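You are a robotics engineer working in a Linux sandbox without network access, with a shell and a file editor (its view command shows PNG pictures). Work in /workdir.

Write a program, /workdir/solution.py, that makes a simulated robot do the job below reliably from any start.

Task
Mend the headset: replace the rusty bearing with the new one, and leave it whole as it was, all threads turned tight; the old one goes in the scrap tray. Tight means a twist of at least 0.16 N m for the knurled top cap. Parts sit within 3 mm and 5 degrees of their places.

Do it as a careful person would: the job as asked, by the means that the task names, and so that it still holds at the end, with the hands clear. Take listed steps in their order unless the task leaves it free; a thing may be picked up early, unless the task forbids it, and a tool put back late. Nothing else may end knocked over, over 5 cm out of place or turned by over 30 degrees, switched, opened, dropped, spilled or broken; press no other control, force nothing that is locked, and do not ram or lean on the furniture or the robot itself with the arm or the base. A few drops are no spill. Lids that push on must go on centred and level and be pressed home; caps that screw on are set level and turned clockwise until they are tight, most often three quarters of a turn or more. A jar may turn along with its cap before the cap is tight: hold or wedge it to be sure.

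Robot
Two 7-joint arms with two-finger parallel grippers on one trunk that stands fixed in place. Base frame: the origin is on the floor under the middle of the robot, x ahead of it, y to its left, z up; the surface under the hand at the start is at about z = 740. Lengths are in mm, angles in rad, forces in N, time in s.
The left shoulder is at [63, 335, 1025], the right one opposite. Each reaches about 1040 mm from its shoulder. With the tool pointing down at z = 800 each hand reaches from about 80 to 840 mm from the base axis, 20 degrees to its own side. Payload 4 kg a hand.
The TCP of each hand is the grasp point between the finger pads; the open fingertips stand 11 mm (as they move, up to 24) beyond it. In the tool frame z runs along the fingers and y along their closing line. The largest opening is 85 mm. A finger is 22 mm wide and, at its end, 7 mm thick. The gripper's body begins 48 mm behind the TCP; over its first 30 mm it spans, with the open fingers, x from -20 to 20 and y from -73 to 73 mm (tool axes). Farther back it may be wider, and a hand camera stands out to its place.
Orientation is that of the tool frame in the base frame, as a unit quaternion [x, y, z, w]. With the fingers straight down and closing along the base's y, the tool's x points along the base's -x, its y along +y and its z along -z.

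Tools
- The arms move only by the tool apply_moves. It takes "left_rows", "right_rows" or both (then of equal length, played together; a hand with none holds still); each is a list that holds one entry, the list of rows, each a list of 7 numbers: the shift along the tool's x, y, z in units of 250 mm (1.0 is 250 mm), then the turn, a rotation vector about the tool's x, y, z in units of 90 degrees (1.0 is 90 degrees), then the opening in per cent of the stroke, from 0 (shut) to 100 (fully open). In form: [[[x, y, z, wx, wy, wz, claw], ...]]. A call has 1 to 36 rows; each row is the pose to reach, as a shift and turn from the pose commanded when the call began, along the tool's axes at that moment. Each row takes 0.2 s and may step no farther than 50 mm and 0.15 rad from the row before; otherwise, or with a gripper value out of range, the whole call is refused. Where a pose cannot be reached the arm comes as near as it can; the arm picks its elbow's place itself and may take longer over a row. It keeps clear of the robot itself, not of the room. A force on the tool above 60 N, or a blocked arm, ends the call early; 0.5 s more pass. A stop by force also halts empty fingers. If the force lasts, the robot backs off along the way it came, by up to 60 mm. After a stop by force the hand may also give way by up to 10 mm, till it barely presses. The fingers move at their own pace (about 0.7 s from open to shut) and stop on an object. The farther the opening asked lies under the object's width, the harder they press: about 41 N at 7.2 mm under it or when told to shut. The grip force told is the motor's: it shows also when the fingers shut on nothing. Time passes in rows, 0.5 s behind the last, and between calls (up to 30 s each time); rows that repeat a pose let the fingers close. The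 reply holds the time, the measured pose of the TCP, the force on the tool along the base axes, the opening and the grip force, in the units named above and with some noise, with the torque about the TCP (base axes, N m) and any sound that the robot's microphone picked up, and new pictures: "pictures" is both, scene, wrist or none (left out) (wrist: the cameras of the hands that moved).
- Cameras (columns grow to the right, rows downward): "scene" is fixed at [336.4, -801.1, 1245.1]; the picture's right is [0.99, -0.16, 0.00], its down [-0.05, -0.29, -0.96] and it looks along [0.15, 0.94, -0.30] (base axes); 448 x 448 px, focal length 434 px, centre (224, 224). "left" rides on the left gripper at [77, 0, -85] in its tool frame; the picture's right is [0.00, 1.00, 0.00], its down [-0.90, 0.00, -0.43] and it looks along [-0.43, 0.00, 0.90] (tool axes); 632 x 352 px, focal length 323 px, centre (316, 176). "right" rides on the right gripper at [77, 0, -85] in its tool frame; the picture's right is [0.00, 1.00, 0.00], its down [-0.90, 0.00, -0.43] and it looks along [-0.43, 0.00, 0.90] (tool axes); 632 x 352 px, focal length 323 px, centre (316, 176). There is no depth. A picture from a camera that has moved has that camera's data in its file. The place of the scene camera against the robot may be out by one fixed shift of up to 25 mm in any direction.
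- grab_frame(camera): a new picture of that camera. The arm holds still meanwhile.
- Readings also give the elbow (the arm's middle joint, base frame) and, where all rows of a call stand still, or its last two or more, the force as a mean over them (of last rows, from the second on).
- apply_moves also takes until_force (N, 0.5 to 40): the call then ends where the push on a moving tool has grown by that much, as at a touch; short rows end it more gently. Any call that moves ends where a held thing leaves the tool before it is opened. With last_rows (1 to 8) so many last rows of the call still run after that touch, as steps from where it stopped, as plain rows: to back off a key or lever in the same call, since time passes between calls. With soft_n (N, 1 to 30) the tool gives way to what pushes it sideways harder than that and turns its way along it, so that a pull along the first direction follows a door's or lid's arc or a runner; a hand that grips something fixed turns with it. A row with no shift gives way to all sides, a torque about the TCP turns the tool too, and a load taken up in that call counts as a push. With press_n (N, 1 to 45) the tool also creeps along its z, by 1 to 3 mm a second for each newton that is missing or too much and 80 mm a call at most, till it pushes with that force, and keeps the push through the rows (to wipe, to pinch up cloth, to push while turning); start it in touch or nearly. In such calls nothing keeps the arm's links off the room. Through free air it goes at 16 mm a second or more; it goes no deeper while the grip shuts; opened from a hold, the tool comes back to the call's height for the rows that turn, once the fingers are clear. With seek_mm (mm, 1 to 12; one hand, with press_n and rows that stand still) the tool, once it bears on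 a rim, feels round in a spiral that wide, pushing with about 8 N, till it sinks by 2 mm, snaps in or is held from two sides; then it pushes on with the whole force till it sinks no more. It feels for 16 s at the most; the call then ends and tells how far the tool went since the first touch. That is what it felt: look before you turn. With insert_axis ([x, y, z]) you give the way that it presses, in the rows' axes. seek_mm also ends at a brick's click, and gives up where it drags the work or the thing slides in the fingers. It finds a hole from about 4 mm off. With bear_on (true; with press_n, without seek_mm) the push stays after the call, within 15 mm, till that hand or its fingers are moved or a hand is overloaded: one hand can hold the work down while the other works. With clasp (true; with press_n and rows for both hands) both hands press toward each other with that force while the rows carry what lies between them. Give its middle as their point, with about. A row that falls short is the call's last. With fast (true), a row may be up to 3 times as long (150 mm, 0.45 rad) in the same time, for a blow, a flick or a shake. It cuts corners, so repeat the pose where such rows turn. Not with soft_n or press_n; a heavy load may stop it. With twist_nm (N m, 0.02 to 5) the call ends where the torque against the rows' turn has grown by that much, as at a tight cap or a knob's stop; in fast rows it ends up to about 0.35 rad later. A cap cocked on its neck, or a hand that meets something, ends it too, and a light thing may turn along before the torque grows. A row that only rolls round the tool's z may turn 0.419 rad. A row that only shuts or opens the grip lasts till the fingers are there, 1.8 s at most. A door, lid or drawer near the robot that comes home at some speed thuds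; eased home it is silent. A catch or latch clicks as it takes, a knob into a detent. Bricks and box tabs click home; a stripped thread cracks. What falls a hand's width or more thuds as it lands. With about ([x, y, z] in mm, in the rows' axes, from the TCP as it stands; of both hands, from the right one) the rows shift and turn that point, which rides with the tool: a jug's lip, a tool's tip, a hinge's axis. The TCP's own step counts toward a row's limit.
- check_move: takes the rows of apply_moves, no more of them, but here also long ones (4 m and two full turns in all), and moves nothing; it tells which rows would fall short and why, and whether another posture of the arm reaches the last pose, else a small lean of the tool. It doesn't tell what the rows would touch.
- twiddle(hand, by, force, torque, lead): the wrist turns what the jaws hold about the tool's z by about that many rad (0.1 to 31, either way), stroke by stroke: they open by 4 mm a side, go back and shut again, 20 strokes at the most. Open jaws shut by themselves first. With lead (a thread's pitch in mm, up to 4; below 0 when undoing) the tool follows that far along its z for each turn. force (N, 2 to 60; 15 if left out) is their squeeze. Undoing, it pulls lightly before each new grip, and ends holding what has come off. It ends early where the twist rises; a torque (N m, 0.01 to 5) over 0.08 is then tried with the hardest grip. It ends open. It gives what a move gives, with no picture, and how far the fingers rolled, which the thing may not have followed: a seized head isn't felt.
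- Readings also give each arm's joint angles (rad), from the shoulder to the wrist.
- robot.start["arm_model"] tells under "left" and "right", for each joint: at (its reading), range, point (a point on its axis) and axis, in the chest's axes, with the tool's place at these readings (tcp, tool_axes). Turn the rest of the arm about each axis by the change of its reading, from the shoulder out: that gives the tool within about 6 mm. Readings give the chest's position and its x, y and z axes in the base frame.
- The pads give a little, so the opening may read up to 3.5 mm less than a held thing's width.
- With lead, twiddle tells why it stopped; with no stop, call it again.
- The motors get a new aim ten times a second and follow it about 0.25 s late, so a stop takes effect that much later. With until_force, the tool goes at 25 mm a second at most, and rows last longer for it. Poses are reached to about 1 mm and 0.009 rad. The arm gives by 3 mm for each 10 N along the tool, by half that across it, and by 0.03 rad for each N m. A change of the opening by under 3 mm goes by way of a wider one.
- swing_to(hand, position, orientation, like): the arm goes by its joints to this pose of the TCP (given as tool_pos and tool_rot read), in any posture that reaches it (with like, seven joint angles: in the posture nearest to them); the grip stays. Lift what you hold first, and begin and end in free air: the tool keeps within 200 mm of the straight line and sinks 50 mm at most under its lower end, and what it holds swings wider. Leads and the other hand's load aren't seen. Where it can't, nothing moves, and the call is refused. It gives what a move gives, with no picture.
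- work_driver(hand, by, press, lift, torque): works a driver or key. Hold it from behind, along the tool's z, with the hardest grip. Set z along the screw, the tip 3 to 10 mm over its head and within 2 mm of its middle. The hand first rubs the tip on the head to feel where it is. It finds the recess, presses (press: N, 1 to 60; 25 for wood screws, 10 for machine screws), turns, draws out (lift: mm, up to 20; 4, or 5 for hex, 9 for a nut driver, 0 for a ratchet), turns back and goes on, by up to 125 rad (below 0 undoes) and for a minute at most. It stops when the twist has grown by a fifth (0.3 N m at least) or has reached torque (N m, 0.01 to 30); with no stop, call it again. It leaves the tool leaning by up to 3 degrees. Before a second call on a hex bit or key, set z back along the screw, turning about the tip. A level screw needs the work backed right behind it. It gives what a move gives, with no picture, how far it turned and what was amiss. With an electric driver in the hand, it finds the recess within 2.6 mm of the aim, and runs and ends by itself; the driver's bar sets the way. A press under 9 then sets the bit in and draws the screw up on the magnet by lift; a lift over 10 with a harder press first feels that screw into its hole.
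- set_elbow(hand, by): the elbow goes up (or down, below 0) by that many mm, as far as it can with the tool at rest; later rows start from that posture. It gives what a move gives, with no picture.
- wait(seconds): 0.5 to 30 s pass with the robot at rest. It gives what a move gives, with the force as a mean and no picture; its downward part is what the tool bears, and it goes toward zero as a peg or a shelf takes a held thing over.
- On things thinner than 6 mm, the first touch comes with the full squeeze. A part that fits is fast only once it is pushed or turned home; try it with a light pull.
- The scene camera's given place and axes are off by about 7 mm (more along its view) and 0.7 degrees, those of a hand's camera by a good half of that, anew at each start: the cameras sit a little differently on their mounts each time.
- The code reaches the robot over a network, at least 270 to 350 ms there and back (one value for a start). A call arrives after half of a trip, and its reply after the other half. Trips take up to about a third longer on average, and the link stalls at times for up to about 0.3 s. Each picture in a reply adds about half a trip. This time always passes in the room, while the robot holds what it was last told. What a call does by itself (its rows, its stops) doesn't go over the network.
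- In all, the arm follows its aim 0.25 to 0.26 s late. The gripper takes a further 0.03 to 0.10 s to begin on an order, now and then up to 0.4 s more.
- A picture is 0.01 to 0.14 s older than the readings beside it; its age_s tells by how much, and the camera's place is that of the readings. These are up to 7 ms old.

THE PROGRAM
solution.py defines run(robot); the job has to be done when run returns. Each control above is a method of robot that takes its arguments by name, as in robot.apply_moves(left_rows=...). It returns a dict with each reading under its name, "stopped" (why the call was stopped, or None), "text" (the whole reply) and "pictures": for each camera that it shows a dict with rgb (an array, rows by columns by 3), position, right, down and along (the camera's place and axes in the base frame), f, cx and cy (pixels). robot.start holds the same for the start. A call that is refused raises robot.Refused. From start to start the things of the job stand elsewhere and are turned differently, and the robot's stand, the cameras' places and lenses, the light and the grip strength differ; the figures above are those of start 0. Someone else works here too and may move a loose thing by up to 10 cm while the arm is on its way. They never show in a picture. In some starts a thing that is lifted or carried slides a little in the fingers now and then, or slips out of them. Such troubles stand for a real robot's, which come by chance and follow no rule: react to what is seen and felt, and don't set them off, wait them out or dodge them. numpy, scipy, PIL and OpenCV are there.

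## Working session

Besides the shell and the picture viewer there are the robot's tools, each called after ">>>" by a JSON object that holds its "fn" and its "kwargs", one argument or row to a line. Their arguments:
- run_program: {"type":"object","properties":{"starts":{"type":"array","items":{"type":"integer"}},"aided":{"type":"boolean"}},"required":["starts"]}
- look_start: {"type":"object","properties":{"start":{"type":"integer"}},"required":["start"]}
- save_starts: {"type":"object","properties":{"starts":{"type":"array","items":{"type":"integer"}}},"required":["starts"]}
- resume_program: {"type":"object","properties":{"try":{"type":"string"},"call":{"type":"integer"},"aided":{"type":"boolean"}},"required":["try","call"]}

Start 0 reads:
t: 0.0
left_tool_pos: [353.3, 128.8, 1177.3]
left_tool_rot: [0.0, 1.0, 0.0, 0.0]
left_ft_force: [-0.5, 0.1, 0.6]
left_ft_torque: [0.0, -0.01, -0.02]
left_opening: 85.2
left_gripper_force: 0.1
left_joint angles: [0.572, 0.106, -0.028, 1.325, 0.003, 1.71, 2.541]
left_elbow: [99.3, 308.7, 1439.8]
right_tool_pos: [337.2, -166.5, 1177.0]
right_tool_rot: [0.0, 1.0, 0.0, 0.0]
right_ft_force: [-0.3, -0.4, -0.8]
right_ft_torque: [0.01, 0.01, -0.01]
right_opening: 85.1
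right_gripper_force: 0.1
right_joint angles: [0.316, 0.031, -0.222, 1.408, 0.007, 1.703, 2.606]
right_elbow: [72.5, -335.7, 1445.4]
chest position: [-0.1, 0.2, 1024.8]
chest axes: [[1.0, 0.0, 0.0], [0.0, 1.0, 0.0], [0.0, 0.0, 1.0]]
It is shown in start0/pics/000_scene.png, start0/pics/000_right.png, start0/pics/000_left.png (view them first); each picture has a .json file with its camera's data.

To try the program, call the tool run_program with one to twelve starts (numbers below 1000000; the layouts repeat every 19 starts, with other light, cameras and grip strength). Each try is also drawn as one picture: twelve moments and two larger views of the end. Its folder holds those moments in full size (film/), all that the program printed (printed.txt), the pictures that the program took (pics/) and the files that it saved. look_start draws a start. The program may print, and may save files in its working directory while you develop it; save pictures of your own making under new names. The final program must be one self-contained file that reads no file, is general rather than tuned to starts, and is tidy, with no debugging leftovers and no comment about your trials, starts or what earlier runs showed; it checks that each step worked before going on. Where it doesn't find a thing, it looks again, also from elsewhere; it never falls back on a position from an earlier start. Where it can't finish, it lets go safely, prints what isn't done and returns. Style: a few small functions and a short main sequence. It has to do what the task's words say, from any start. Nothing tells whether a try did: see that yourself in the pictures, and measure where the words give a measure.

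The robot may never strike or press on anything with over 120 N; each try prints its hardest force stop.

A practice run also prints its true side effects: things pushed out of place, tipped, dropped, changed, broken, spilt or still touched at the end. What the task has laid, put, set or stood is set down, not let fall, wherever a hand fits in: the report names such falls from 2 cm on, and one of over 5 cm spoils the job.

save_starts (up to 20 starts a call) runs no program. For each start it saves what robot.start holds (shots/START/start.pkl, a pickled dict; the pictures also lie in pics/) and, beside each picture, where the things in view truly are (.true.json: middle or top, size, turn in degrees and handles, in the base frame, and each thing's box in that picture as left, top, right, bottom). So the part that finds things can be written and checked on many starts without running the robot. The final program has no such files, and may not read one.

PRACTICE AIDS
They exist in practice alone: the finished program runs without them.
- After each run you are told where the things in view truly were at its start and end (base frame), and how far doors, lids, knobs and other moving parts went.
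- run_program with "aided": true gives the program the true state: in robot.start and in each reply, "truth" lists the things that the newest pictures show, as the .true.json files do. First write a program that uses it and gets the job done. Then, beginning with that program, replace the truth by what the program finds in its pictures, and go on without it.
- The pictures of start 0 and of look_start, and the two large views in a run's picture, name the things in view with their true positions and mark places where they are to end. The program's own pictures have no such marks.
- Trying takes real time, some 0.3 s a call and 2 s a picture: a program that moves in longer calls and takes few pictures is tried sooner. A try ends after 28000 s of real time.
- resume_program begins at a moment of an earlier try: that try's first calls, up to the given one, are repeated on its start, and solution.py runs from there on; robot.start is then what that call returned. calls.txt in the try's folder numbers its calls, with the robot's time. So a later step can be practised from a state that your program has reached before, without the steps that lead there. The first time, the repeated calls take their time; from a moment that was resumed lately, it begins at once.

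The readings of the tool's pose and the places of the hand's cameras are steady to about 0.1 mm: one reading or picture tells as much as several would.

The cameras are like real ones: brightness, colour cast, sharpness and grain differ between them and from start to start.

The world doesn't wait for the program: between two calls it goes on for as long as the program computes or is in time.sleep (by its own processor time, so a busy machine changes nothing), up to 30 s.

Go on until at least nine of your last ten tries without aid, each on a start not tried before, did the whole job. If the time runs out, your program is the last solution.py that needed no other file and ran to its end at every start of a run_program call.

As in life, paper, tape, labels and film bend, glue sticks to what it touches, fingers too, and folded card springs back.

```bash
cd /workdir; ls -laR . | head -50; cat start0/pics/*.json; nproc; free -g; python3 -V; pip list 2>/dev/null
```

```text
.:
total 16
drwxr-xr-x  4 agent agent 4096 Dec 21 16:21 .
drwxr-xr-x 22 root  root  4096 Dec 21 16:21 ..
drwxr-xr-x  2 agent agent 4096 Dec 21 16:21 pics
drwxr-xr-x  3 agent agent 4096 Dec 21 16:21 start0

./pics:
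total 8
drwxr-xr-x 2 agent agent 4096 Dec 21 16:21 .
drwxr-xr-x 4 agent agent 4096 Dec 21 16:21 ..

./start0:
total 12
drwxr-xr-x 3 agent agent 4096 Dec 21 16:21 .
drwxr-xr-x 4 agent agent 4096 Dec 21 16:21 ..
drwxr-xr-x 2 agent agent 4096 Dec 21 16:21 pics

./start0/pics:
total 816
drwxr-xr-x 2 agent agent   4096 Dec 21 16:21 .
drwxr-xr-x 3 agent agent   4096 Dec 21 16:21 ..
-rw-r--r-- 1 agent agent    194 Jan  1  1970 000_left.json
-rw-r--r-- 1 agent agent 262173 Jan  1  1970 000_left.png
-rw-r--r-- 1 agent agent    196 Jan  1  1970 000_right.json
-rw-r--r-- 1 agent agent 260299 Jan  1  1970 000_right.png
-rw-r--r-- 1 agent agent    197 Jan  1  1970 000_scene.json
-rw-r--r-- 1 agent agent 284045 Jan  1  1970 000_scene.png
{"position": [276.3, 128.9, 1261.2], "right": [0.001, 1.0, -0.0015], "down": [0.9029, -0.0003, 0.4299], "along": [0.4299, -0.0017, -0.9029], "f": 323.3, "cx": 316.0, "cy": 176.0, "age_s": 0.095}{"position": [260.7, -165.6, 1262.5], "right": [0.0012, 1.0, -0.0012], "down": [0.9029, -0.0006, 0.4297], "along": [0.4297, -0.0016, -0.9029], "f": 323.3, "cx": 316.0, "cy": 176.0, "age_s": 0.116}{"position": [336.4, -801.1, 1245.1], "right": [0.9877, -0.1566, 0.0], "down": [-0.0463, -0.2918, -0.9554], "along": [0.1496, 0.9436, -0.2954], "f": 434.2, "cx": 224.0, "cy": 224.0, "age_s": 0.113}2
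               total        used        free      shared  buff/cache   available
Mem:               3           0           3           0           0           3
Swap:              0           0           0
Python 3.13.15
```

View /workdir/start0/pics/000_scene.png

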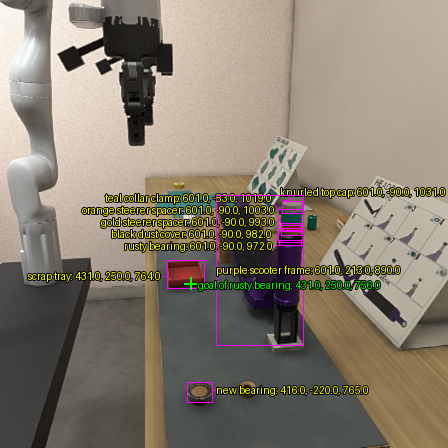

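View /workdir/start0/pics/000_right.png

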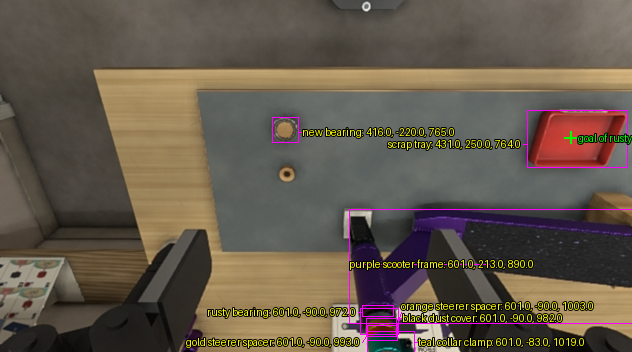

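View /workdir/start0/pics/000_left.png

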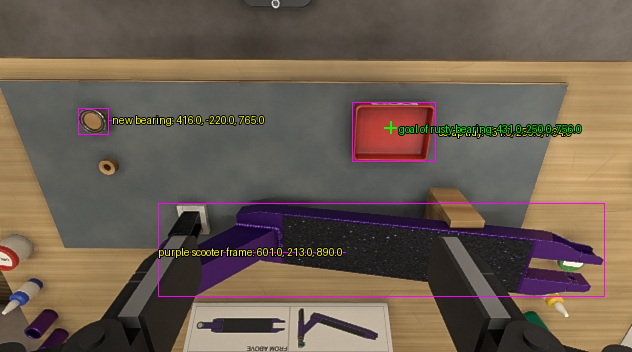

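>>> {"fn": "save_starts", "kwargs": {
  "starts": [0,1,2,3,4,5,6,7,8,9,10,11,12,13,14,15,16,17,18]
}}

```text
shots/0: start.pkl, pics/000_scene.true.json, pics/000_right.true.json, pics/000_left.true.json
shots/1: start.pkl, pics/000_scene.true.json, pics/000_right.true.json, pics/000_left.true.json
shots/2: start.pkl, pics/000_scene.true.json, pics/000_right.true.json, pics/000_left.true.json
shots/3: start.pkl, pics/000_scene.true.json, pics/000_right.true.json, pics/000_left.true.json
shots/4: start.pkl, pics/000_scene.true.json, pics/000_right.true.json, pics/000_left.true.json
shots/5: start.pkl, pics/000_scene.true.json, pics/000_right.true.json, pics/000_left.true.json
shots/6: start.pkl, pics/000_scene.true.json, pics/000_right.true.json, pics/000_left.true.json
shots/7: start.pkl, pics/000_scene.true.json, pics/000_right.true.json, pics/000_left.true.json
shots/8: start.pkl, pics/000_scene.true.json, pics/000_right.true.json, pics/000_left.true.json
shots/9: start.pkl, pics/000_scene.true.json, pics/000_right.true.json, pics/000_left.true.json
shots/10: start.pkl, pics/000_scene.true.json, pics/000_right.true.json, pics/000_left.true.json
shots/11: start.pkl, pics/000_scene.true.json, pics/000_right.true.json, pics/000_left.true.json
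shots/12: start.pkl, pics/000_scene.true.json, pics/000_right.true.json, pics/000_left.true.json
shots/13: start.pkl, pics/000_scene.true.json, pics/000_right.true.json, pics/000_left.true.json
shots/14: start.pkl, pics/000_scene.true.json, pics/000_right.true.json, pics/000_left.true.json
shots/15: start.pkl, pics/000_scene.true.json, pics/000_right.true.json, pics/000_left.true.json
shots/16: start.pkl, pics/000_scene.true.json, pics/000_right.true.json, pics/000_left.true.json
shots/17: start.pkl, pics/000_scene.true.json, pics/000_right.true.json, pics/000_left.true.json
shots/18: start.pkl, pics/000_scene.true.json, pics/000_right.true.json, pics/000_left.true.json
```

```bash
cd /workdir; ls shots/0 shots/0/pics; cat shots/0/pics/*.true.json; python3 -c "
import pickle
d=pickle.load(open('shots/0/start.pkl','rb'))
for k,v in d.items():
    if k!='pictures': print(k,':',v)
print({k:{a:(b if a!='rgb' else b.shape) for a,b in v.items()} for k,v in d['pictures'].items()})
"; python3 -c "import numpy,scipy,cv2,PIL;print(numpy.__version__,scipy.__version__,cv2.__version__,PIL.__version__)"; python3 -c "import matplotlib"
```

```text
shots/0:
pics
start.pkl

shots/0/pics:
000_left.json
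000_left.png
000_left.true.json
000_right.json
000_right.png
000_right.true.json
000_scene.json
000_scene.png
000_scene.true.json
{"time_s": 0.0, "things": [{"name": "new bearing", "centre": [416.0, -220.0, 765.0], "size": [40.0, 40.0, 7.0], "yaw": -90.0, "tilt": 0, "foot_top_z": [762.0, 769.0], "box": [78, 108, 108, 134]}, {"name": "black dust cover", "centre": [601.0, -90.0, 982.0], "size": [44.0, 44.0, 11.0], "yaw": -90.0, "tilt": 0, "foot_top_z": [977.0, 988.0]}, {"name": "gold steerer spacer", "centre": [601.0, -90.0, 993.0], "size": [35.0, 35.0, 10.0], "yaw": -90.0, "tilt": 0, "foot_top_z": [988.0, 998.0]}, {"name": "orange steerer spacer", "centre": [601.0, -90.0, 1003.0], "size": [35.0, 35.0, 10.0], "yaw": -90.0, "tilt": 0, "foot_top_z": [998.0, 1008.0]}, {"name": "teal collar clamp", "centre": [601.0, -83.0, 1019.0], "size": [50.0, 38.0, 22.0], "yaw": -90.0, "tilt": 0, "foot_top_z": [1008.0, 1030.0]}, {"name": "knurled top cap", "centre": [601.0, -90.0, 1031.0], "size": [36.0, 36.0, 23.0], "yaw": -90.0, "tilt": 0, "foot_top_z": [1020.0, 1043.0]}, {"name": "rusty bearing", "centre": [601.0, -90.0, 972.0], "size": [40.0, 40.0, 7.0], "yaw": -90.0, "tilt": 0, "foot_top_z": [969.0, 976.0]}, {"name": "scrap tray", "top": [431.0, 250.0, 756.0], "size": [110.0, 80.0], "yaw": 90.0}, {"name": "purple scooter frame", "centre": [601.0, 213.0, 890.0], "size": [652.0, 102.0, 276.0], "yaw": -90.0, "tilt": 0, "foot_top_z": [752.0, 1028.0], "box": [158, 203, 604, 296]}, {"name": "scrap tray", "centre": [431.0, 250.0, 764.0], "size": [120.0, 90.0, 25.0], "yaw": -90.0, "tilt": 0, "foot_top_z": [752.0, 777.0], "box": [352, 102, 435, 161]}]}{"time_s": 0.0, "things": [{"name": "new bearing", "centre": [416.0, -220.0, 765.0], "size": [40.0, 40.0, 7.0], "yaw": -90.0, "tilt": 0, "foot_top_z":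 [762.0, 769.0], "box": [272, 117, 298, 142]}, {"name": "black dust cover", "centre": [601.0, -90.0, 982.0], "size": [44.0, 44.0, 11.0], "yaw": -90.0, "tilt": 0, "foot_top_z": [977.0, 988.0], "box": [360, 308, 398, 334]}, {"name": "gold steerer spacer", "centre": [601.0, -90.0, 993.0], "size": [35.0, 35.0, 10.0], "yaw": -90.0, "tilt": 0, "foot_top_z": [988.0, 998.0], "box": [366, 318, 396, 336]}, {"name": "orange steerer spacer", "centre": [601.0, -90.0, 1003.0], "size": [35.0, 35.0, 10.0], "yaw": -90.0, "tilt": 0, "foot_top_z": [998.0, 1008.0], "box": [367, 325, 397, 340]}, {"name": "teal collar clamp", "centre": [601.0, -83.0, 1019.0], "size": [50.0, 38.0, 22.0], "yaw": -90.0, "tilt": 0, "foot_top_z": [1008.0, 1030.0], "box": [367, 331, 414, 352]}, {"name": "knurled top cap", "centre": [601.0, -90.0, 1031.0], "size": [36.0, 36.0, 23.0], "yaw": -90.0, "tilt": 0, "foot_top_z": [1020.0, 1043.0]}, {"name": "rusty bearing", "centre": [601.0, -90.0, 972.0], "size": [40.0, 40.0, 7.0], "yaw": -90.0, "tilt": 0, "foot_top_z": [969.0, 976.0], "box": [362, 305, 393, 316]}, {"name": "scrap tray", "top": [431.0, 250.0, 756.0], "size": [110.0, 80.0], "yaw": 90.0}, {"name": "purple scooter frame", "centre": [601.0, 213.0, 890.0], "size": [652.0, 102.0, 276.0], "yaw": -90.0, "tilt": 0, "foot_top_z": [752.0, 1028.0], "box": [349, 209, 632, 323]}, {"name": "scrap tray", "centre": [431.0, 250.0, 764.0], "size": [120.0, 90.0, 25.0], "yaw": -90.0, "tilt": 0, "foot_top_z": [752.0, 777.0], "box": [527, 110, 627, 167]}]}{"time_s": 0.0, "things": [{"name": "new bearing", "centre": [416.0, -220.0, 765.0], "size": [40.0, 40.0, 7.0], "yaw": -90.0, "tilt": 0, "foot_top_z": [762.0, 769.0], "box": [187, 382, 212, 402]}, {"name": "black dust cover", "centre": [601.0, -90.0, 982.0], "size": [44.0, 44.0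, 11.0], "yaw": -90.0, "tilt": 0, "foot_top_z": [977.0, 988.0], "box": [278, 231, 303, 242]}, {"name": "gold steerer spacer", "centre": [601.0, -90.0, 993.0], "size": [35.0, 35.0, 10.0], "yaw": -90.0, "tilt": 0, "foot_top_z": [988.0, 998.0], "box": [281, 228, 301, 235]}, {"name": "orange steerer spacer", "centre": [601.0, -90.0, 1003.0], "size": [35.0, 35.0, 10.0], "yaw": -90.0, "tilt": 0, "foot_top_z": [998.0, 1008.0], "box": [281, 223, 301, 230]}, {"name": "teal collar clamp", "centre": [601.0, -83.0, 1019.0], "size": [50.0, 38.0, 22.0], "yaw": -90.0, "tilt": 0, "foot_top_z": [1008.0, 1030.0], "box": [278, 209, 303, 225]}, {"name": "knurled top cap", "centre": [601.0, -90.0, 1031.0], "size": [36.0, 36.0, 23.0], "yaw": -90.0, "tilt": 0, "foot_top_z": [1020.0, 1043.0], "box": [282, 201, 302, 213]}, {"name": "rusty bearing", "centre": [601.0, -90.0, 972.0], "size": [40.0, 40.0, 7.0], "yaw": -90.0, "tilt": 0, "foot_top_z": [969.0, 976.0], "box": [279, 240, 301, 245]}, {"name": "scrap tray", "top": [431.0, 250.0, 756.0], "size": [110.0, 80.0], "yaw": 90.0}, {"name": "purple scooter frame", "centre": [601.0, 213.0, 890.0], "size": [652.0, 102.0, 276.0], "yaw": -90.0, "tilt": 0, "foot_top_z": [752.0, 1028.0], "box": [216, 195, 303, 345]}, {"name": "scrap tray", "centre": [431.0, 250.0, 764.0], "size": [120.0, 90.0, 25.0], "yaw": -90.0, "tilt": 0, "foot_top_z": [752.0, 777.0], "box": [167, 260, 204, 288]}]}stopped : None
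text : t: 0.0
left_tool_pos: [353.3, 128.8, 1177.3]
left_tool_rot: [0.0, 1.0, 0.0, 0.0]
left_ft_force: [-0.5, 0.1, 0.6]
left_ft_torque: [0.0, -0.01, -0.02]
left_opening: 85.2
left_gripper_force: 0.1
left_joint angles: [0.572, 0.106, -0.028, 1.325, 0.003, 1.71, 2.541]
left_elbow: [99.3, 308.7, 1439.8]
right_tool_pos: [337.2, -166.5, 1177.0]
right_tool_rot: [0.0, 1.0, 0.0, 0.0]
right_ft_force: [-0.3, -0.4, -0.8]
right_ft_torque: [0.01, 0.01, -0.01]
right_opening: 85.1
right_gripper_force: 0.1
right_joint angles: [0.316, 0.031, -0.222, 1.408, 0.007, 1.703, 2.606]
right_elbow: [72.5, -335.7, 1445.4]
chest position: [-0.1, 0.2, 1024.8]
chest axes: [[1.0, 0.0, 0.0], [0.0, 1.0, 0.0], [0.0, 0.0, 1.0]]
t : 0.0
left_tool_pos : [353.3, 128.8, 1177.3]
left_tool_rot : [0.0, 1.0, 0.0, 0.0]
left_ft_force : [-0.5, 0.1, 0.6]
left_ft_torque : [0.0, -0.01, -0.02]
left_opening : 85.2
left_gripper_force : 0.1
left_joint angles : [0.572, 0.106, -0.028, 1.325, 0.003, 1.71, 2.541]
left_elbow : [99.3, 308.7, 1439.8]
right_tool_pos : [337.2, -166.5, 1177.0]
right_tool_rot : [0.0, 1.0, 0.0, 0.0]
right_ft_force : [-0.3, -0.4, -0.8]
right_ft_torque : [0.01, 0.01, -0.01]
right_opening : 85.1
right_gripper_force : 0.1
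right_joint angles : [0.316, 0.031, -0.222, 1.408, 0.007, 1.703, 2.606]
right_elbow : [72.5, -335.7, 1445.4]
chest position : [-0.1, 0.2, 1024.8]
chest axes : [[1.0, 0.0, 0.0], [0.0, 1.0, 0.0], [0.0, 0.0, 1.0]]
arm_model : {'left': {'at': [0.57229, 0.10647, -0.02862, 1.32523, 0.00297, 1.7099, 2.54102], 'range': [[-3.05433, 3.05433], [-2.19911, 2.19911], [-3.05433, 3.05433], [0.03491, 2.53073], [-3.05433, 3.05433], [-2.04204, 2.04204], [-3.05433, 3.05433]], 'point': [[60.0, 330.0, -128.4], [62.9, 334.5, 0.0], [85.1, 327.8, 209.2], [100.3, 310.4, 418.4], [267.0, 188.5, 447.3], [353.5, 129.1, 462.0], [353.4, 129.0, 294.6]], 'axis': [[0.0, 0.0, -1.0], [0.5416, 0.8406, 0.0], [0.0893, -0.0575, 0.9943], [0.5653, 0.8249, -0.003], [0.8171, -0.5595, 0.1387], [0.565, 0.8251, -0.0001], [0.0, -0.0001, -1.0]], 'slides': [False, False, False, False, False, False, False], 'tcp': [353.4, 129.0, 152.5], 'tool_axes': [[-1.0, -0.0001, 0.0], [-0.0001, 1.0, -0.0001], [0.0, -0.0001, -1.0]]}, 'right': {'at': [0.31573, 0.03124, -0.22148, 1.40848, 0.00698, 1.70274, 2.60543], 'range': [[-3.05433, 3.05433], [-2.19911, 2.19911], [-3.05433, 3.05433], [0.03491, 2.53073], [-3.05433, 3.05433], [-2.04204, 2.04204], [-3.05433, 3.05433]], 'point': [[60.0, -330.0, -128.4], [61.7, -335.1, 0.0], [69.9, -339.1, 210.3], [72.9, -331.6, 420.6], [247.2, -220.6, 448.1], [337.4, -166.8, 462.0], [337.3, -166.6, 294.5]], 'axis': [[0.0, 0.0, 1.0], [-0.3105, 0.9506, 0.0], [-0.0296, -0.0097, -0.9995], [-0.5117, 0.8592, 0.0068], [-0.8522, -0.5065, -0.1315], [-0.5109, 0.8596, 0.0], [0.0001, 0.0, 1.0]], 'slides': [False, False, False, False, False, False, False], 'tcp': [337.3, -166.6, 152.5], 'tool_axes': [[-1.0, 0.0, 0.0001], [0.0, 1.0, 0.0], [-0.0001, 0.0, -1.0]]}}
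{'scene': {'position': array([ 336.4, -801.1, 1245.1]), 'right': array([ 0.9877, -0.1566,  0.    ]), 'down': array([-0.0463, -0.2918, -0.9554]), 'along': array([ 0.1496,  0.9436, -0.2954]), 'f': 434.2, 'cx': 224.0, 'cy': 224.0, 'age_s': 0.113, 'rgb': (448, 448, 3)}, 'right': {'position': array([ 260.7, -165.6, 1262.5]), 'right': array([ 0.0012,  1.    , -0.0012]), 'down': array([ 9.029e-01, -6.000e-04,  4.297e-01]), 'along': array([ 0.4297, -0.0016, -0.9029]), 'f': 323.3, 'cx': 316.0, 'cy': 176.0, 'age_s': 0.116, 'rgb': (352, 632, 3)}, 'left': {'position': array([ 276.3,  128.9, 1261.2]), 'right': array([ 0.001 ,  1.    , -0.0015]), 'down': array([ 9.029e-01, -3.000e-04,  4.299e-01]), 'along': array([ 0.4299, -0.0017, -0.9029]), 'f': 323.3, 'cx': 316.0, 'cy': 176.0, 'age_s': 0.095, 'rgb': (352, 632, 3)}}
2.3.5 1.16.1 4.12.0 12.3.0Traceback (most recent call last):
  File "<string>", line 1, in <module>
    import matplotlib
ModuleNotFoundError: No module named 'matplotlib'
```

```bash
cd /workdir; mkdir -p view; cat > summ.py <<'E'
import pickle,json,numpy as np,cv2
for s in range(19):
    d=pickle.load(open(f'shots/{s}/start.pkl','rb'))
    print('START',s,d['left_tool_pos'],d['right_tool_pos'],d['chest position'],d['pictures']['scene']['position'],d['pictures']['left']['f'],d['pictures']['right']['f'])
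    seen={}
    for c in ['scene','left','right']:
        for t in json.load(open(f'shots/{s}/pics/000_{c}.true.json'))['things']:
            if 'centre' in t: seen[t['name']]=t
    for n,t in sorted(seen.items(),key=lambda kv:kv[1]['centre'][2]):
        print('    ',n,t['centre'],t['size'],t['yaw'],t['foot_top_z'])
E
python3 summ.py
```

```text
START 0 [353.3, 128.8, 1177.3] [337.2, -166.5, 1177.0] [-0.1, 0.2, 1024.8] [ 336.4 -801.1 1245.1] 323.3 323.3
     scrap tray [431.0, 250.0, 764.0] [120.0, 90.0, 25.0] -90.0 [752.0, 777.0]
     new bearing [416.0, -220.0, 765.0] [40.0, 40.0, 7.0] -90.0 [762.0, 769.0]
     purple scooter frame [601.0, 213.0, 890.0] [652.0, 102.0, 276.0] -90.0 [752.0, 1028.0]
     rusty bearing [601.0, -90.0, 972.0] [40.0, 40.0, 7.0] -90.0 [969.0, 976.0]
     black dust cover [601.0, -90.0, 982.0] [44.0, 44.0, 11.0] -90.0 [977.0, 988.0]
     gold steerer spacer [601.0, -90.0, 993.0] [35.0, 35.0, 10.0] -90.0 [988.0, 998.0]
     orange steerer spacer [601.0, -90.0, 1003.0] [35.0, 35.0, 10.0] -90.0 [998.0, 1008.0]
     teal collar clamp [601.0, -83.0, 1019.0] [50.0, 38.0, 22.0] -90.0 [1008.0, 1030.0]
     knurled top cap [601.0, -90.0, 1031.0] [36.0, 36.0, 23.0] -90.0 [1020.0, 1043.0]
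START 1 [355.7, 122.0, 1177.3] [317.9, -200.8, 1248.5] [0.1, 0.0, 1024.9] [  98.5 -834.5 1203.1] 323.3 323.3
     scrap tray [381.0, 200.0, 764.0] [120.0, 90.0, 25.0] -90.0 [752.0, 777.0]
     new bearing [366.0, -270.0, 765.0] [40.0, 40.0, 7.0] -90.0 [762.0, 769.0]
     headset kit board [466.0, 30.0, 800.0] [880.0, 320.0, 119.0] -90.0 [740.0, 859.0]
     purple scooter frame [551.0, 163.0, 890.0] [652.0, 102.0, 276.0] -90.0 [752.0, 1028.0]
     rusty bearing [551.0, -139.0, 972.0] [40.0, 40.0, 7.0] -90.0 [969.0, 976.0]
     black dust cover [551.0, -139.0, 982.0] [44.0, 44.0, 11.0] -90.0 [977.0, 988.0]
     gold steerer spacer [551.0, -139.0, 993.0] [35.0, 35.0, 10.0] -90.0 [988.0, 998.0]
     orange steerer spacer [551.0, -139.0, 1003.0] [35.0, 35.0, 10.0] -90.0 [998.0, 1008.0]
     teal collar clamp [551.0, -133.0, 1019.0] [50.0, 38.0, 22.0] -90.0 [1008.0, 1030.0]
     knurled top cap [551.0, -139.0, 1031.0] [36.0, 36.0, 23.0] -90.0 [1020.0, 1043.0]
START 2 [360.2, 107.9, 1177.4] [347.2, -144.5, 1177.5] [0.1, -0.1, 1024.9] [  185.9 -1027.5  1646.2] 323.3 323.3
     scrap tray [381.0, 250.0, 764.0] [120.0, 90.0, 25.0] -90.0 [752.0, 777.0]
     new bearing [366.0, -220.0, 765.0] [40.0, 40.0, 7.0] -90.0 [762.0, 769.0]
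     headset kit board [466.0, 80.0, 800.0] [880.0, 320.0, 119.0] -90.0 [740.0, 859.0]
     purple scooter frame [551.0, 213.0, 890.0] [652.0, 102.0, 276.0] -90.0 [752.0, 1028.0]
     rusty bearing [551.0, -89.0, 972.0] [40.0, 40.0, 7.0] -90.0 [969.0, 976.0]
     black dust cover [551.0, -89.0, 982.0] [44.0, 44.0, 11.0] -90.0 [977.0, 988.0]
     gold steerer spacer [551.0, -89.0, 993.0] [35.0, 35.0, 10.0] -90.0 [988.0, 998.0]
     orange steerer spacer [551.0, -89.0, 1003.0] [35.0, 35.0, 10.0] -90.0 [998.0, 1008.0]
     teal collar clamp [551.0, -83.0, 1019.0] [50.0, 38.0, 22.0] -90.0 [1008.0, 1030.0]
     knurled top cap [551.0, -89.0, 1031.0] [36.0, 36.0, 23.0] -90.0 [1020.0, 1043.0]
START 3 [352.8, 130.7, 1177.2] [342.0, -156.3, 1177.3] [-0.2, 0.0, 1024.8] [ 182.9  780.9 1273.8] 323.3 323.3
     new bearing [466.0, -220.0, 765.0] [40.0, 40.0, 7.0] -90.0 [762.0, 769.0]
     purple scooter frame [651.0, 213.0, 890.0] [652.0, 102.0, 276.0] -90.0 [752.0, 1028.0]
     rusty bearing [651.0, -89.0, 972.0] [40.0, 40.0, 7.0] -90.0 [969.0, 976.0]
     black dust cover [651.0, -89.0, 982.0] [44.0, 44.0, 11.0] -90.0 [977.0, 988.0]
     gold steerer spacer [651.0, -89.0, 993.0] [35.0, 35.0, 10.0] -90.0 [988.0, 998.0]
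     orange steerer spacer [651.0, -89.0, 1003.0] [35.0, 35.0, 10.0] -90.0 [998.0, 1008.0]
     teal collar clamp [651.0, -83.0, 1019.0] [50.0, 38.0, 22.0] -90.0 [1008.0, 1030.0]
     knurled top cap [651.0, -89.0, 1031.0] [36.0, 36.0, 23.0] -90.0 [1020.0, 1043.0]
START 4 [337.0, 166.8, 1208.0] [363.2, -97.6, 1177.2] [-0.1, 0.0, 1024.9] [   7.5  865.  1212. ] 323.3 323.3
     new bearing [416.0, -170.0, 765.0] [40.0, 40.0, 7.0] -90.0 [762.0, 769.0]
     purple scooter frame [601.0, 263.0, 890.0] [652.0, 102.0, 276.0] -90.0 [752.0, 1028.0]
     rusty bearing [601.0, -40.0, 972.0] [40.0, 40.0, 7.0] -90.0 [969.0, 976.0]
     black dust cover [601.0, -40.0, 982.0] [44.0, 44.0, 11.0] -90.0 [977.0, 988.0]
     gold steerer spacer [601.0, -40.0, 993.0] [35.0, 35.0, 10.0] -90.0 [988.0, 998.0]
     orange steerer spacer [601.0, -40.0, 1003.0] [35.0, 35.0, 10.0] -90.0 [998.0, 1008.0]
     teal collar clamp [601.0, -33.0, 1019.0] [50.0, 38.0, 22.0] -90.0 [1008.0, 1030.0]
     knurled top cap [601.0, -40.0, 1031.0] [36.0, 36.0, 23.0] -90.0 [1020.0, 1043.0]
START 5 [353.0, 130.0, 1177.2] [338.9, -163.3, 1177.3] [0.0, 0.0, 1025.0] [ 206.9 -784.2 1237.6] 323.3 323.3
     scrap tray [481.0, 200.0, 764.0] [120.0, 90.0, 25.0] -90.0 [752.0, 777.0]
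     new bearing [466.0, -270.0, 765.0] [40.0, 40.0, 7.0] -90.0 [762.0, 769.0]
     purple scooter frame [651.0, 163.0, 890.0] [652.0, 102.0, 276.0] -90.0 [752.0, 1028.0]
     rusty bearing [651.0, -139.0, 972.0] [40.0, 40.0, 7.0] -90.0 [969.0, 976.0]
     black dust cover [651.0, -139.0, 982.0] [44.0, 44.0, 11.0] -90.0 [977.0, 988.0]
     gold steerer spacer [651.0, -139.0, 993.0] [35.0, 35.0, 10.0] -90.0 [988.0, 998.0]
     orange steerer spacer [651.0, -139.0, 1003.0] [35.0, 35.0, 10.0] -90.0 [998.0, 1008.0]
     teal collar clamp [651.0, -133.0, 1019.0] [50.0, 38.0, 22.0] -90.0 [1008.0, 1030.0]
     knurled top cap [651.0, -139.0, 1031.0] [36.0, 36.0, 23.0] -90.0 [1020.0, 1043.0]
START 6 [396.6, 232.7, 1177.4] [358.1, -115.4, 1177.4] [-0.1, 0.1, 1024.7] [ 134.1 -724.7 1158.5] 323.3 323.3
     scrap tray [331.0, 300.0, 764.0] [120.0, 90.0, 25.0] -90.0 [752.0, 777.0]
     new bearing [316.0, -170.0, 765.0] [40.0, 40.0, 7.0] -90.0 [762.0, 769.0]
     headset kit board [416.0, 130.0, 800.0] [880.0, 320.0, 119.0] -90.0 [740.0, 859.0]
     purple scooter frame [501.0, 263.0, 890.0] [652.0, 102.0, 276.0] -90.0 [752.0, 1028.0]
     rusty bearing [501.0, -40.0, 972.0] [40.0, 40.0, 7.0] -90.0 [969.0, 976.0]
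     black dust cover [501.0, -40.0, 982.0] [44.0, 44.0, 11.0] -90.0 [977.0, 988.0]
     gold steerer spacer [501.0, -40.0, 993.0] [35.0, 35.0, 10.0] -90.0 [988.0, 998.0]
     orange steerer spacer [501.0, -40.0, 1003.0] [35.0, 35.0, 10.0] -90.0 [998.0, 1008.0]
     teal collar clamp [501.0, -33.0, 1019.0] [50.0, 38.0, 22.0] -90.0 [1008.0, 1030.0]
     knurled top cap [501.0, -40.0, 1031.0] [36.0, 36.0, 23.0] -90.0 [1020.0, 1043.0]
START 7 [342.5, 155.1, 1177.6] [333.7, -173.7, 1177.3] [-0.0, -0.0, 1024.8] [ 110.2  737.3 1337.5] 323.3 323.3
     new bearing [466.0, -220.0, 765.0] [40.0, 40.0, 7.0] -90.0 [762.0, 769.0]
     rusty bearing [651.0, -90.0, 972.0] [40.0, 40.0, 7.0] -90.0 [969.0, 976.0]
     black dust cover [651.0, -90.0, 982.0] [44.0, 44.0, 11.0] -90.0 [977.0, 988.0]
     gold steerer spacer [651.0, -90.0, 993.0] [35.0, 35.0, 10.0] -90.0 [988.0, 998.0]
     orange steerer spacer [651.0, -90.0, 1003.0] [35.0, 35.0, 10.0] -90.0 [998.0, 1008.0]
     teal collar clamp [651.0, -83.0, 1019.0] [50.0, 38.0, 22.0] -90.0 [1008.0, 1030.0]
     knurled top cap [651.0, -90.0, 1031.0] [36.0, 36.0, 23.0] -90.0 [1020.0, 1043.0]
START 8 [343.0, 154.2, 1177.2] [364.3, -93.5, 1177.0] [0.0, -0.0, 1024.9] [ 211.5 -731.6 1275.1] 323.3 323.3
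     scrap tray [331.0, 300.0, 764.0] [120.0, 90.0, 25.0] -90.0 [752.0, 777.0]
     new bearing [316.0, -170.0, 765.0] [40.0, 40.0, 7.0] -90.0 [762.0, 769.0]
     headset kit board [416.0, 130.0, 800.0] [880.0, 320.0, 119.0] -90.0 [740.0, 859.0]
     purple scooter frame [501.0, 263.0, 890.0] [652.0, 102.0, 276.0] -90.0 [752.0, 1028.0]
     rusty bearing [501.0, -40.0, 972.0] [40.0, 40.0, 7.0] -90.0 [969.0, 976.0]
     black dust cover [501.0, -40.0, 982.0] [44.0, 44.0, 11.0] -90.0 [977.0, 988.0]
     gold steerer spacer [501.0, -40.0, 993.0] [35.0, 35.0, 10.0] -90.0 [988.0, 998.0]
     orange steerer spacer [501.0, -40.0, 1003.0] [35.0, 35.0, 10.0] -90.0 [998.0, 1008.0]
     teal collar clamp [501.0, -33.0, 1019.0] [50.0, 38.0, 22.0] -90.0 [1008.0, 1030.0]
     knurled top cap [501.0, -40.0, 1031.0] [36.0, 36.0, 23.0] -90.0 [1020.0, 1043.0]
START 9 [330.0, 180.5, 1228.0] [364.2, -94.8, 1177.3] [-0.3, 0.1, 1024.8] [ 434.4 1254.3 1468.1] 323.3 323.3
     new bearing [316.0, -170.0, 765.0] [40.0, 40.0, 7.0] -90.0 [762.0, 769.0]
     purple scooter frame [501.0, 263.0, 890.0] [652.0, 102.0, 276.0] -90.0 [752.0, 1028.0]
     rusty bearing [501.0, -40.0, 972.0] [40.0, 40.0, 7.0] -90.0 [969.0, 976.0]
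     black dust cover [501.0, -40.0, 982.0] [44.0, 44.0, 11.0] -90.0 [977.0, 988.0]
     gold steerer spacer [501.0, -40.0, 993.0] [35.0, 35.0, 10.0] -90.0 [988.0, 998.0]
     orange steerer spacer [501.0, -40.0, 1003.0] [35.0, 35.0, 10.0] -90.0 [998.0, 1008.0]
     teal collar clamp [501.0, -33.0, 1019.0] [50.0, 38.0, 22.0] -90.0 [1008.0, 1030.0]
     knurled top cap [501.0, -40.0, 1031.0] [36.0, 36.0, 23.0] -90.0 [1020.0, 1043.0]
START 10 [299.3, 228.0, 1236.4] [370.5, -63.9, 1177.0] [-0.2, -0.0, 1024.8] [ -11.5  955.2 1170.8] 323.3 323.3
     new bearing [316.0, -120.0, 765.0] [40.0, 40.0, 7.0] -90.0 [762.0, 769.0]
     purple scooter frame [501.0, 313.0, 890.0] [652.0, 102.0, 276.0] -90.0 [752.0, 1028.0]
     rusty bearing [501.0, 10.0, 972.0] [40.0, 40.0, 7.0] -90.0 [969.0, 976.0]
     black dust cover [501.0, 10.0, 982.0] [44.0, 44.0, 11.0] -90.0 [977.0, 988.0]
     gold steerer spacer [501.0, 10.0, 993.0] [35.0, 35.0, 10.0] -90.0 [988.0, 998.0]
     orange steerer spacer [501.0, 10.0, 1003.0] [35.0, 35.0, 10.0] -90.0 [998.0, 1008.0]
     teal collar clamp [501.0, 17.0, 1019.0] [50.0, 38.0, 22.0] -90.0 [1008.0, 1030.0]
     knurled top cap [501.0, 10.0, 1031.0] [36.0, 36.0, 23.0] -90.0 [1020.0, 1043.0]
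START 11 [335.4, 170.1, 1177.3] [356.1, -121.3, 1177.3] [-0.2, -0.1, 1024.7] [ 233.7 -768.4 1190.3] 323.3 323.3
     scrap tray [331.0, 300.0, 764.0] [120.0, 90.0, 25.0] -90.0 [752.0, 777.0]
     new bearing [316.0, -170.0, 765.0] [40.0, 40.0, 7.0] -90.0 [762.0, 769.0]
     headset kit board [416.0, 130.0, 800.0] [880.0, 320.0, 119.0] -90.0 [740.0, 859.0]
     purple scooter frame [501.0, 263.0, 890.0] [652.0, 102.0, 276.0] -90.0 [752.0, 1028.0]
     rusty bearing [501.0, -40.0, 972.0] [40.0, 40.0, 7.0] -90.0 [969.0, 976.0]
     black dust cover [501.0, -40.0, 982.0] [44.0, 44.0, 11.0] -90.0 [977.0, 988.0]
     gold steerer spacer [501.0, -40.0, 993.0] [35.0, 35.0, 10.0] -90.0 [988.0, 998.0]
     orange steerer spacer [501.0, -40.0, 1003.0] [35.0, 35.0, 10.0] -90.0 [998.0, 1008.0]
     teal collar clamp [501.0, -33.0, 1019.0] [50.0, 38.0, 22.0] -90.0 [1008.0, 1030.0]
     knurled top cap [501.0, -40.0, 1031.0] [36.0, 36.0, 23.0] -90.0 [1020.0, 1043.0]
START 12 [345.5, 148.5, 1177.4] [331.7, -177.4, 1228.8] [0.0, -0.2, 1024.8] [  55.1 -593.9 1461.8] 323.3 323.3
     new bearing [466.0, -220.0, 765.0] [40.0, 40.0, 7.0] -90.0 [762.0, 769.0]
     purple scooter frame [651.0, 213.0, 890.0] [652.0, 102.0, 276.0] -90.0 [752.0, 1028.0]
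     rusty bearing [651.0, -90.0, 972.0] [40.0, 40.0, 7.0] -90.0 [969.0, 976.0]
     black dust cover [651.0, -90.0, 982.0] [44.0, 44.0, 11.0] -90.0 [977.0, 988.0]
     gold steerer spacer [651.0, -90.0, 993.0] [35.0, 35.0, 10.0] -90.0 [988.0, 998.0]
     orange steerer spacer [651.0, -90.0, 1003.0] [35.0, 35.0, 10.0] -90.0 [998.0, 1008.0]
     teal collar clamp [651.0, -83.0, 1019.0] [50.0, 38.0, 22.0] -90.0 [1008.0, 1030.0]
     knurled top cap [651.0, -90.0, 1031.0] [36.0, 36.0, 23.0] -90.0 [1020.0, 1043.0]
START 13 [352.4, 131.5, 1177.3] [340.6, -159.7, 1224.1] [0.1, -0.2, 1024.8] [-157.1 -951.  1205. ] 323.3 323.3
     scrap tray [431.0, 250.0, 764.0] [120.0, 90.0, 25.0] -90.0 [752.0, 777.0]
     new bearing [416.0, -220.0, 765.0] [40.0, 40.0, 7.0] -90.0 [762.0, 769.0]
     purple scooter frame [601.0, 213.0, 890.0] [652.0, 102.0, 276.0] -90.0 [752.0, 1028.0]
     rusty bearing [601.0, -90.0, 972.0] [40.0, 40.0, 7.0] -90.0 [969.0, 976.0]
     black dust cover [601.0, -90.0, 982.0] [44.0, 44.0, 11.0] -90.0 [977.0, 988.0]
     gold steerer spacer [601.0, -90.0, 993.0] [35.0, 35.0, 10.0] -90.0 [988.0, 998.0]
     orange steerer spacer [601.0, -90.0, 1003.0] [35.0, 35.0, 10.0] -90.0 [998.0, 1008.0]
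     teal collar clamp [601.0, -83.0, 1019.0] [50.0, 38.0, 22.0] -90.0 [1008.0, 1030.0]
     knurled top cap [601.0, -90.0, 1031.0] [36.0, 36.0, 23.0] -90.0 [1020.0, 1043.0]
START 14 [397.7, 230.7, 1177.4] [359.4, -110.8, 1177.1] [-0.0, -0.0, 1024.8] [ 342.6 -778.2 1166.3] 323.3 323.3
     scrap tray [431.0, 300.0, 764.0] [120.0, 90.0, 25.0] -90.0 [752.0, 777.0]
     new bearing [416.0, -170.0, 765.0] [40.0, 40.0, 7.0] -90.0 [762.0, 769.0]
     headset kit board [516.0, 130.0, 800.0] [880.0, 320.0, 119.0] -90.0 [740.0, 859.0]
     purple scooter frame [601.0, 263.0, 890.0] [652.0, 102.0, 276.0] -90.0 [752.0, 1028.0]
     rusty bearing [601.0, -40.0, 972.0] [40.0, 40.0, 7.0] -90.0 [969.0, 976.0]
     black dust cover [601.0, -40.0, 982.0] [44.0, 44.0, 11.0] -90.0 [977.0, 988.0]
     gold steerer spacer [601.0, -40.0, 993.0] [35.0, 35.0, 10.0] -90.0 [988.0, 998.0]
     orange steerer spacer [601.0, -40.0, 1003.0] [35.0, 35.0, 10.0] -90.0 [998.0, 1008.0]
     teal collar clamp [601.0, -33.0, 1019.0] [50.0, 38.0, 22.0] -90.0 [1008.0, 1030.0]
     knurled top cap [601.0, -40.0, 1031.0] [36.0, 36.0, 23.0] -90.0 [1020.0, 1043.0]
START 15 [458.9, 30.8, 1177.4] [354.3, -293.1, 1177.4] [-0.0, 0.1, 1024.7] [ 177.  -884.4 1211.7] 323.3 323.3
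     scrap tray [381.0, 150.0, 764.0] [120.0, 90.0, 25.0] -90.0 [752.0, 777.0]
     new bearing [366.0, -320.0, 765.0] [40.0, 40.0, 7.0] -90.0 [762.0, 769.0]
     headset kit board [466.0, -20.0, 800.0] [880.0, 320.0, 119.0] -90.0 [740.0, 859.0]
     purple scooter frame [551.0, 113.0, 890.0] [652.0, 102.0, 276.0] -90.0 [752.0, 1028.0]
     rusty bearing [551.0, -189.0, 972.0] [40.0, 40.0, 7.0] -90.0 [969.0, 976.0]
     black dust cover [551.0, -189.0, 982.0] [44.0, 44.0, 11.0] -90.0 [977.0, 988.0]
     gold steerer spacer [551.0, -189.0, 993.0] [35.0, 35.0, 10.0] -90.0 [988.0, 998.0]
     orange steerer spacer [551.0, -189.0, 1003.0] [35.0, 35.0, 10.0] -90.0 [998.0, 1008.0]
     teal collar clamp [551.0, -183.0, 1019.0] [50.0, 38.0, 22.0] -90.0 [1008.0, 1030.0]
     knurled top cap [551.0, -189.0, 1031.0] [36.0, 36.0, 23.0] -90.0 [1020.0, 1043.0]
START 16 [371.6, 270.9, 1204.4] [358.6, -113.5, 1177.4] [-0.1, 0.2, 1024.9] [  88.8 -639.1 1271.3] 323.3 323.3
     new bearing [316.0, -120.0, 765.0] [40.0, 40.0, 7.0] -90.0 [762.0, 769.0]
     purple scooter frame [501.0, 313.0, 890.0] [652.0, 102.0, 276.0] -90.0 [752.0, 1028.0]
     rusty bearing [501.0, 10.0, 972.0] [40.0, 40.0, 7.0] -90.0 [969.0, 976.0]
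     black dust cover [501.0, 10.0, 982.0] [44.0, 44.0, 11.0] -90.0 [977.0, 988.0]
     gold steerer spacer [501.0, 10.0, 993.0] [35.0, 35.0, 10.0] -90.0 [988.0, 998.0]
     orange steerer spacer [501.0, 10.0, 1003.0] [35.0, 35.0, 10.0] -90.0 [998.0, 1008.0]
     teal collar clamp [501.0, 17.0, 1019.0] [50.0, 38.0, 22.0] -90.0 [1008.0, 1030.0]
     knurled top cap [501.0, 10.0, 1031.0] [36.0, 36.0, 23.0] -90.0 [1020.0, 1043.0]
START 17 [364.0, 95.3, 1208.5] [346.4, -146.7, 1177.3] [-0.1, -0.0, 1024.8] [   -2.5 -1040.9  1300.5] 323.3 323.3
     new bearing [466.0, -220.0, 765.0] [40.0, 40.0, 7.0] -90.0 [762.0, 769.0]
     rusty bearing [651.0, -90.0, 972.0] [40.0, 40.0, 7.0] -90.0 [969.0, 976.0]
     black dust cover [651.0, -90.0, 982.0] [44.0, 44.0, 11.0] -90.0 [977.0, 988.0]
     gold steerer spacer [651.0, -90.0, 993.0] [35.0, 35.0, 10.0] -90.0 [988.0, 998.0]
     orange steerer spacer [651.0, -90.0, 1003.0] [35.0, 35.0, 10.0] -90.0 [998.0, 1008.0]
     teal collar clamp [651.0, -83.0, 1019.0] [50.0, 38.0, 22.0] -90.0 [1008.0, 1030.0]
     knurled top cap [651.0, -90.0, 1031.0] [36.0, 36.0, 23.0] -90.0 [1020.0, 1043.0]
START 18 [360.6, 107.1, 1177.2] [349.0, -140.3, 1177.4] [-0.0, 0.1, 1024.9] [ 493.9 -816.1 1219.3] 323.3 323.3
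     scrap tray [431.0, 250.0, 764.0] [120.0, 90.0, 25.0] -90.0 [752.0, 777.0]
     new bearing [416.0, -220.0, 765.0] [40.0, 40.0, 7.0] -90.0 [762.0, 769.0]
     purple scooter frame [601.0, 213.0, 890.0] [652.0, 102.0, 276.0] -90.0 [752.0, 1028.0]
     rusty bearing [601.0, -89.0, 972.0] [40.0, 40.0, 7.0] -90.0 [969.0, 976.0]
     black dust cover [601.0, -89.0, 982.0] [44.0, 44.0, 11.0] -90.0 [977.0, 988.0]
     gold steerer spacer [601.0, -89.0, 993.0] [35.0, 35.0, 10.0] -90.0 [988.0, 998.0]
     orange steerer spacer [601.0, -89.0, 1003.0] [35.0, 35.0, 10.0] -90.0 [998.0, 1008.0]
     teal collar clamp [601.0, -83.0, 1019.0] [50.0, 38.0, 22.0] -90.0 [1008.0, 1030.0]
     knurled top cap [601.0, -89.0, 1031.0] [36.0, 36.0, 23.0] -90.0 [1020.0, 1043.0]
```

```bash
cd /workdir; cat > mont.py <<'E'
import pickle,json,numpy as np,cv2
for g in range(0,19,4):
    rows=[]
    for s in range(g,min(g+4,19)):
        d=pickle.load(open(f'shots/{s}/start.pkl','rb'))
        p=d['pictures']
        sc=cv2.resize(p['scene']['rgb'],(352,352),interpolation=cv2.INTER_AREA)
        r=np.hstack([sc,p['right']['rgb'],p['left']['rgb']]).copy()
        cv2.putText(r,str(s),(5,25),0,0.9,(255,255,0),2)
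        rows.append(r)
    cv2.imwrite(f'view/m{g}.png',np.vstack(rows)[...,::-1])
E
python3 mont.py
```

```text
(no output)
```

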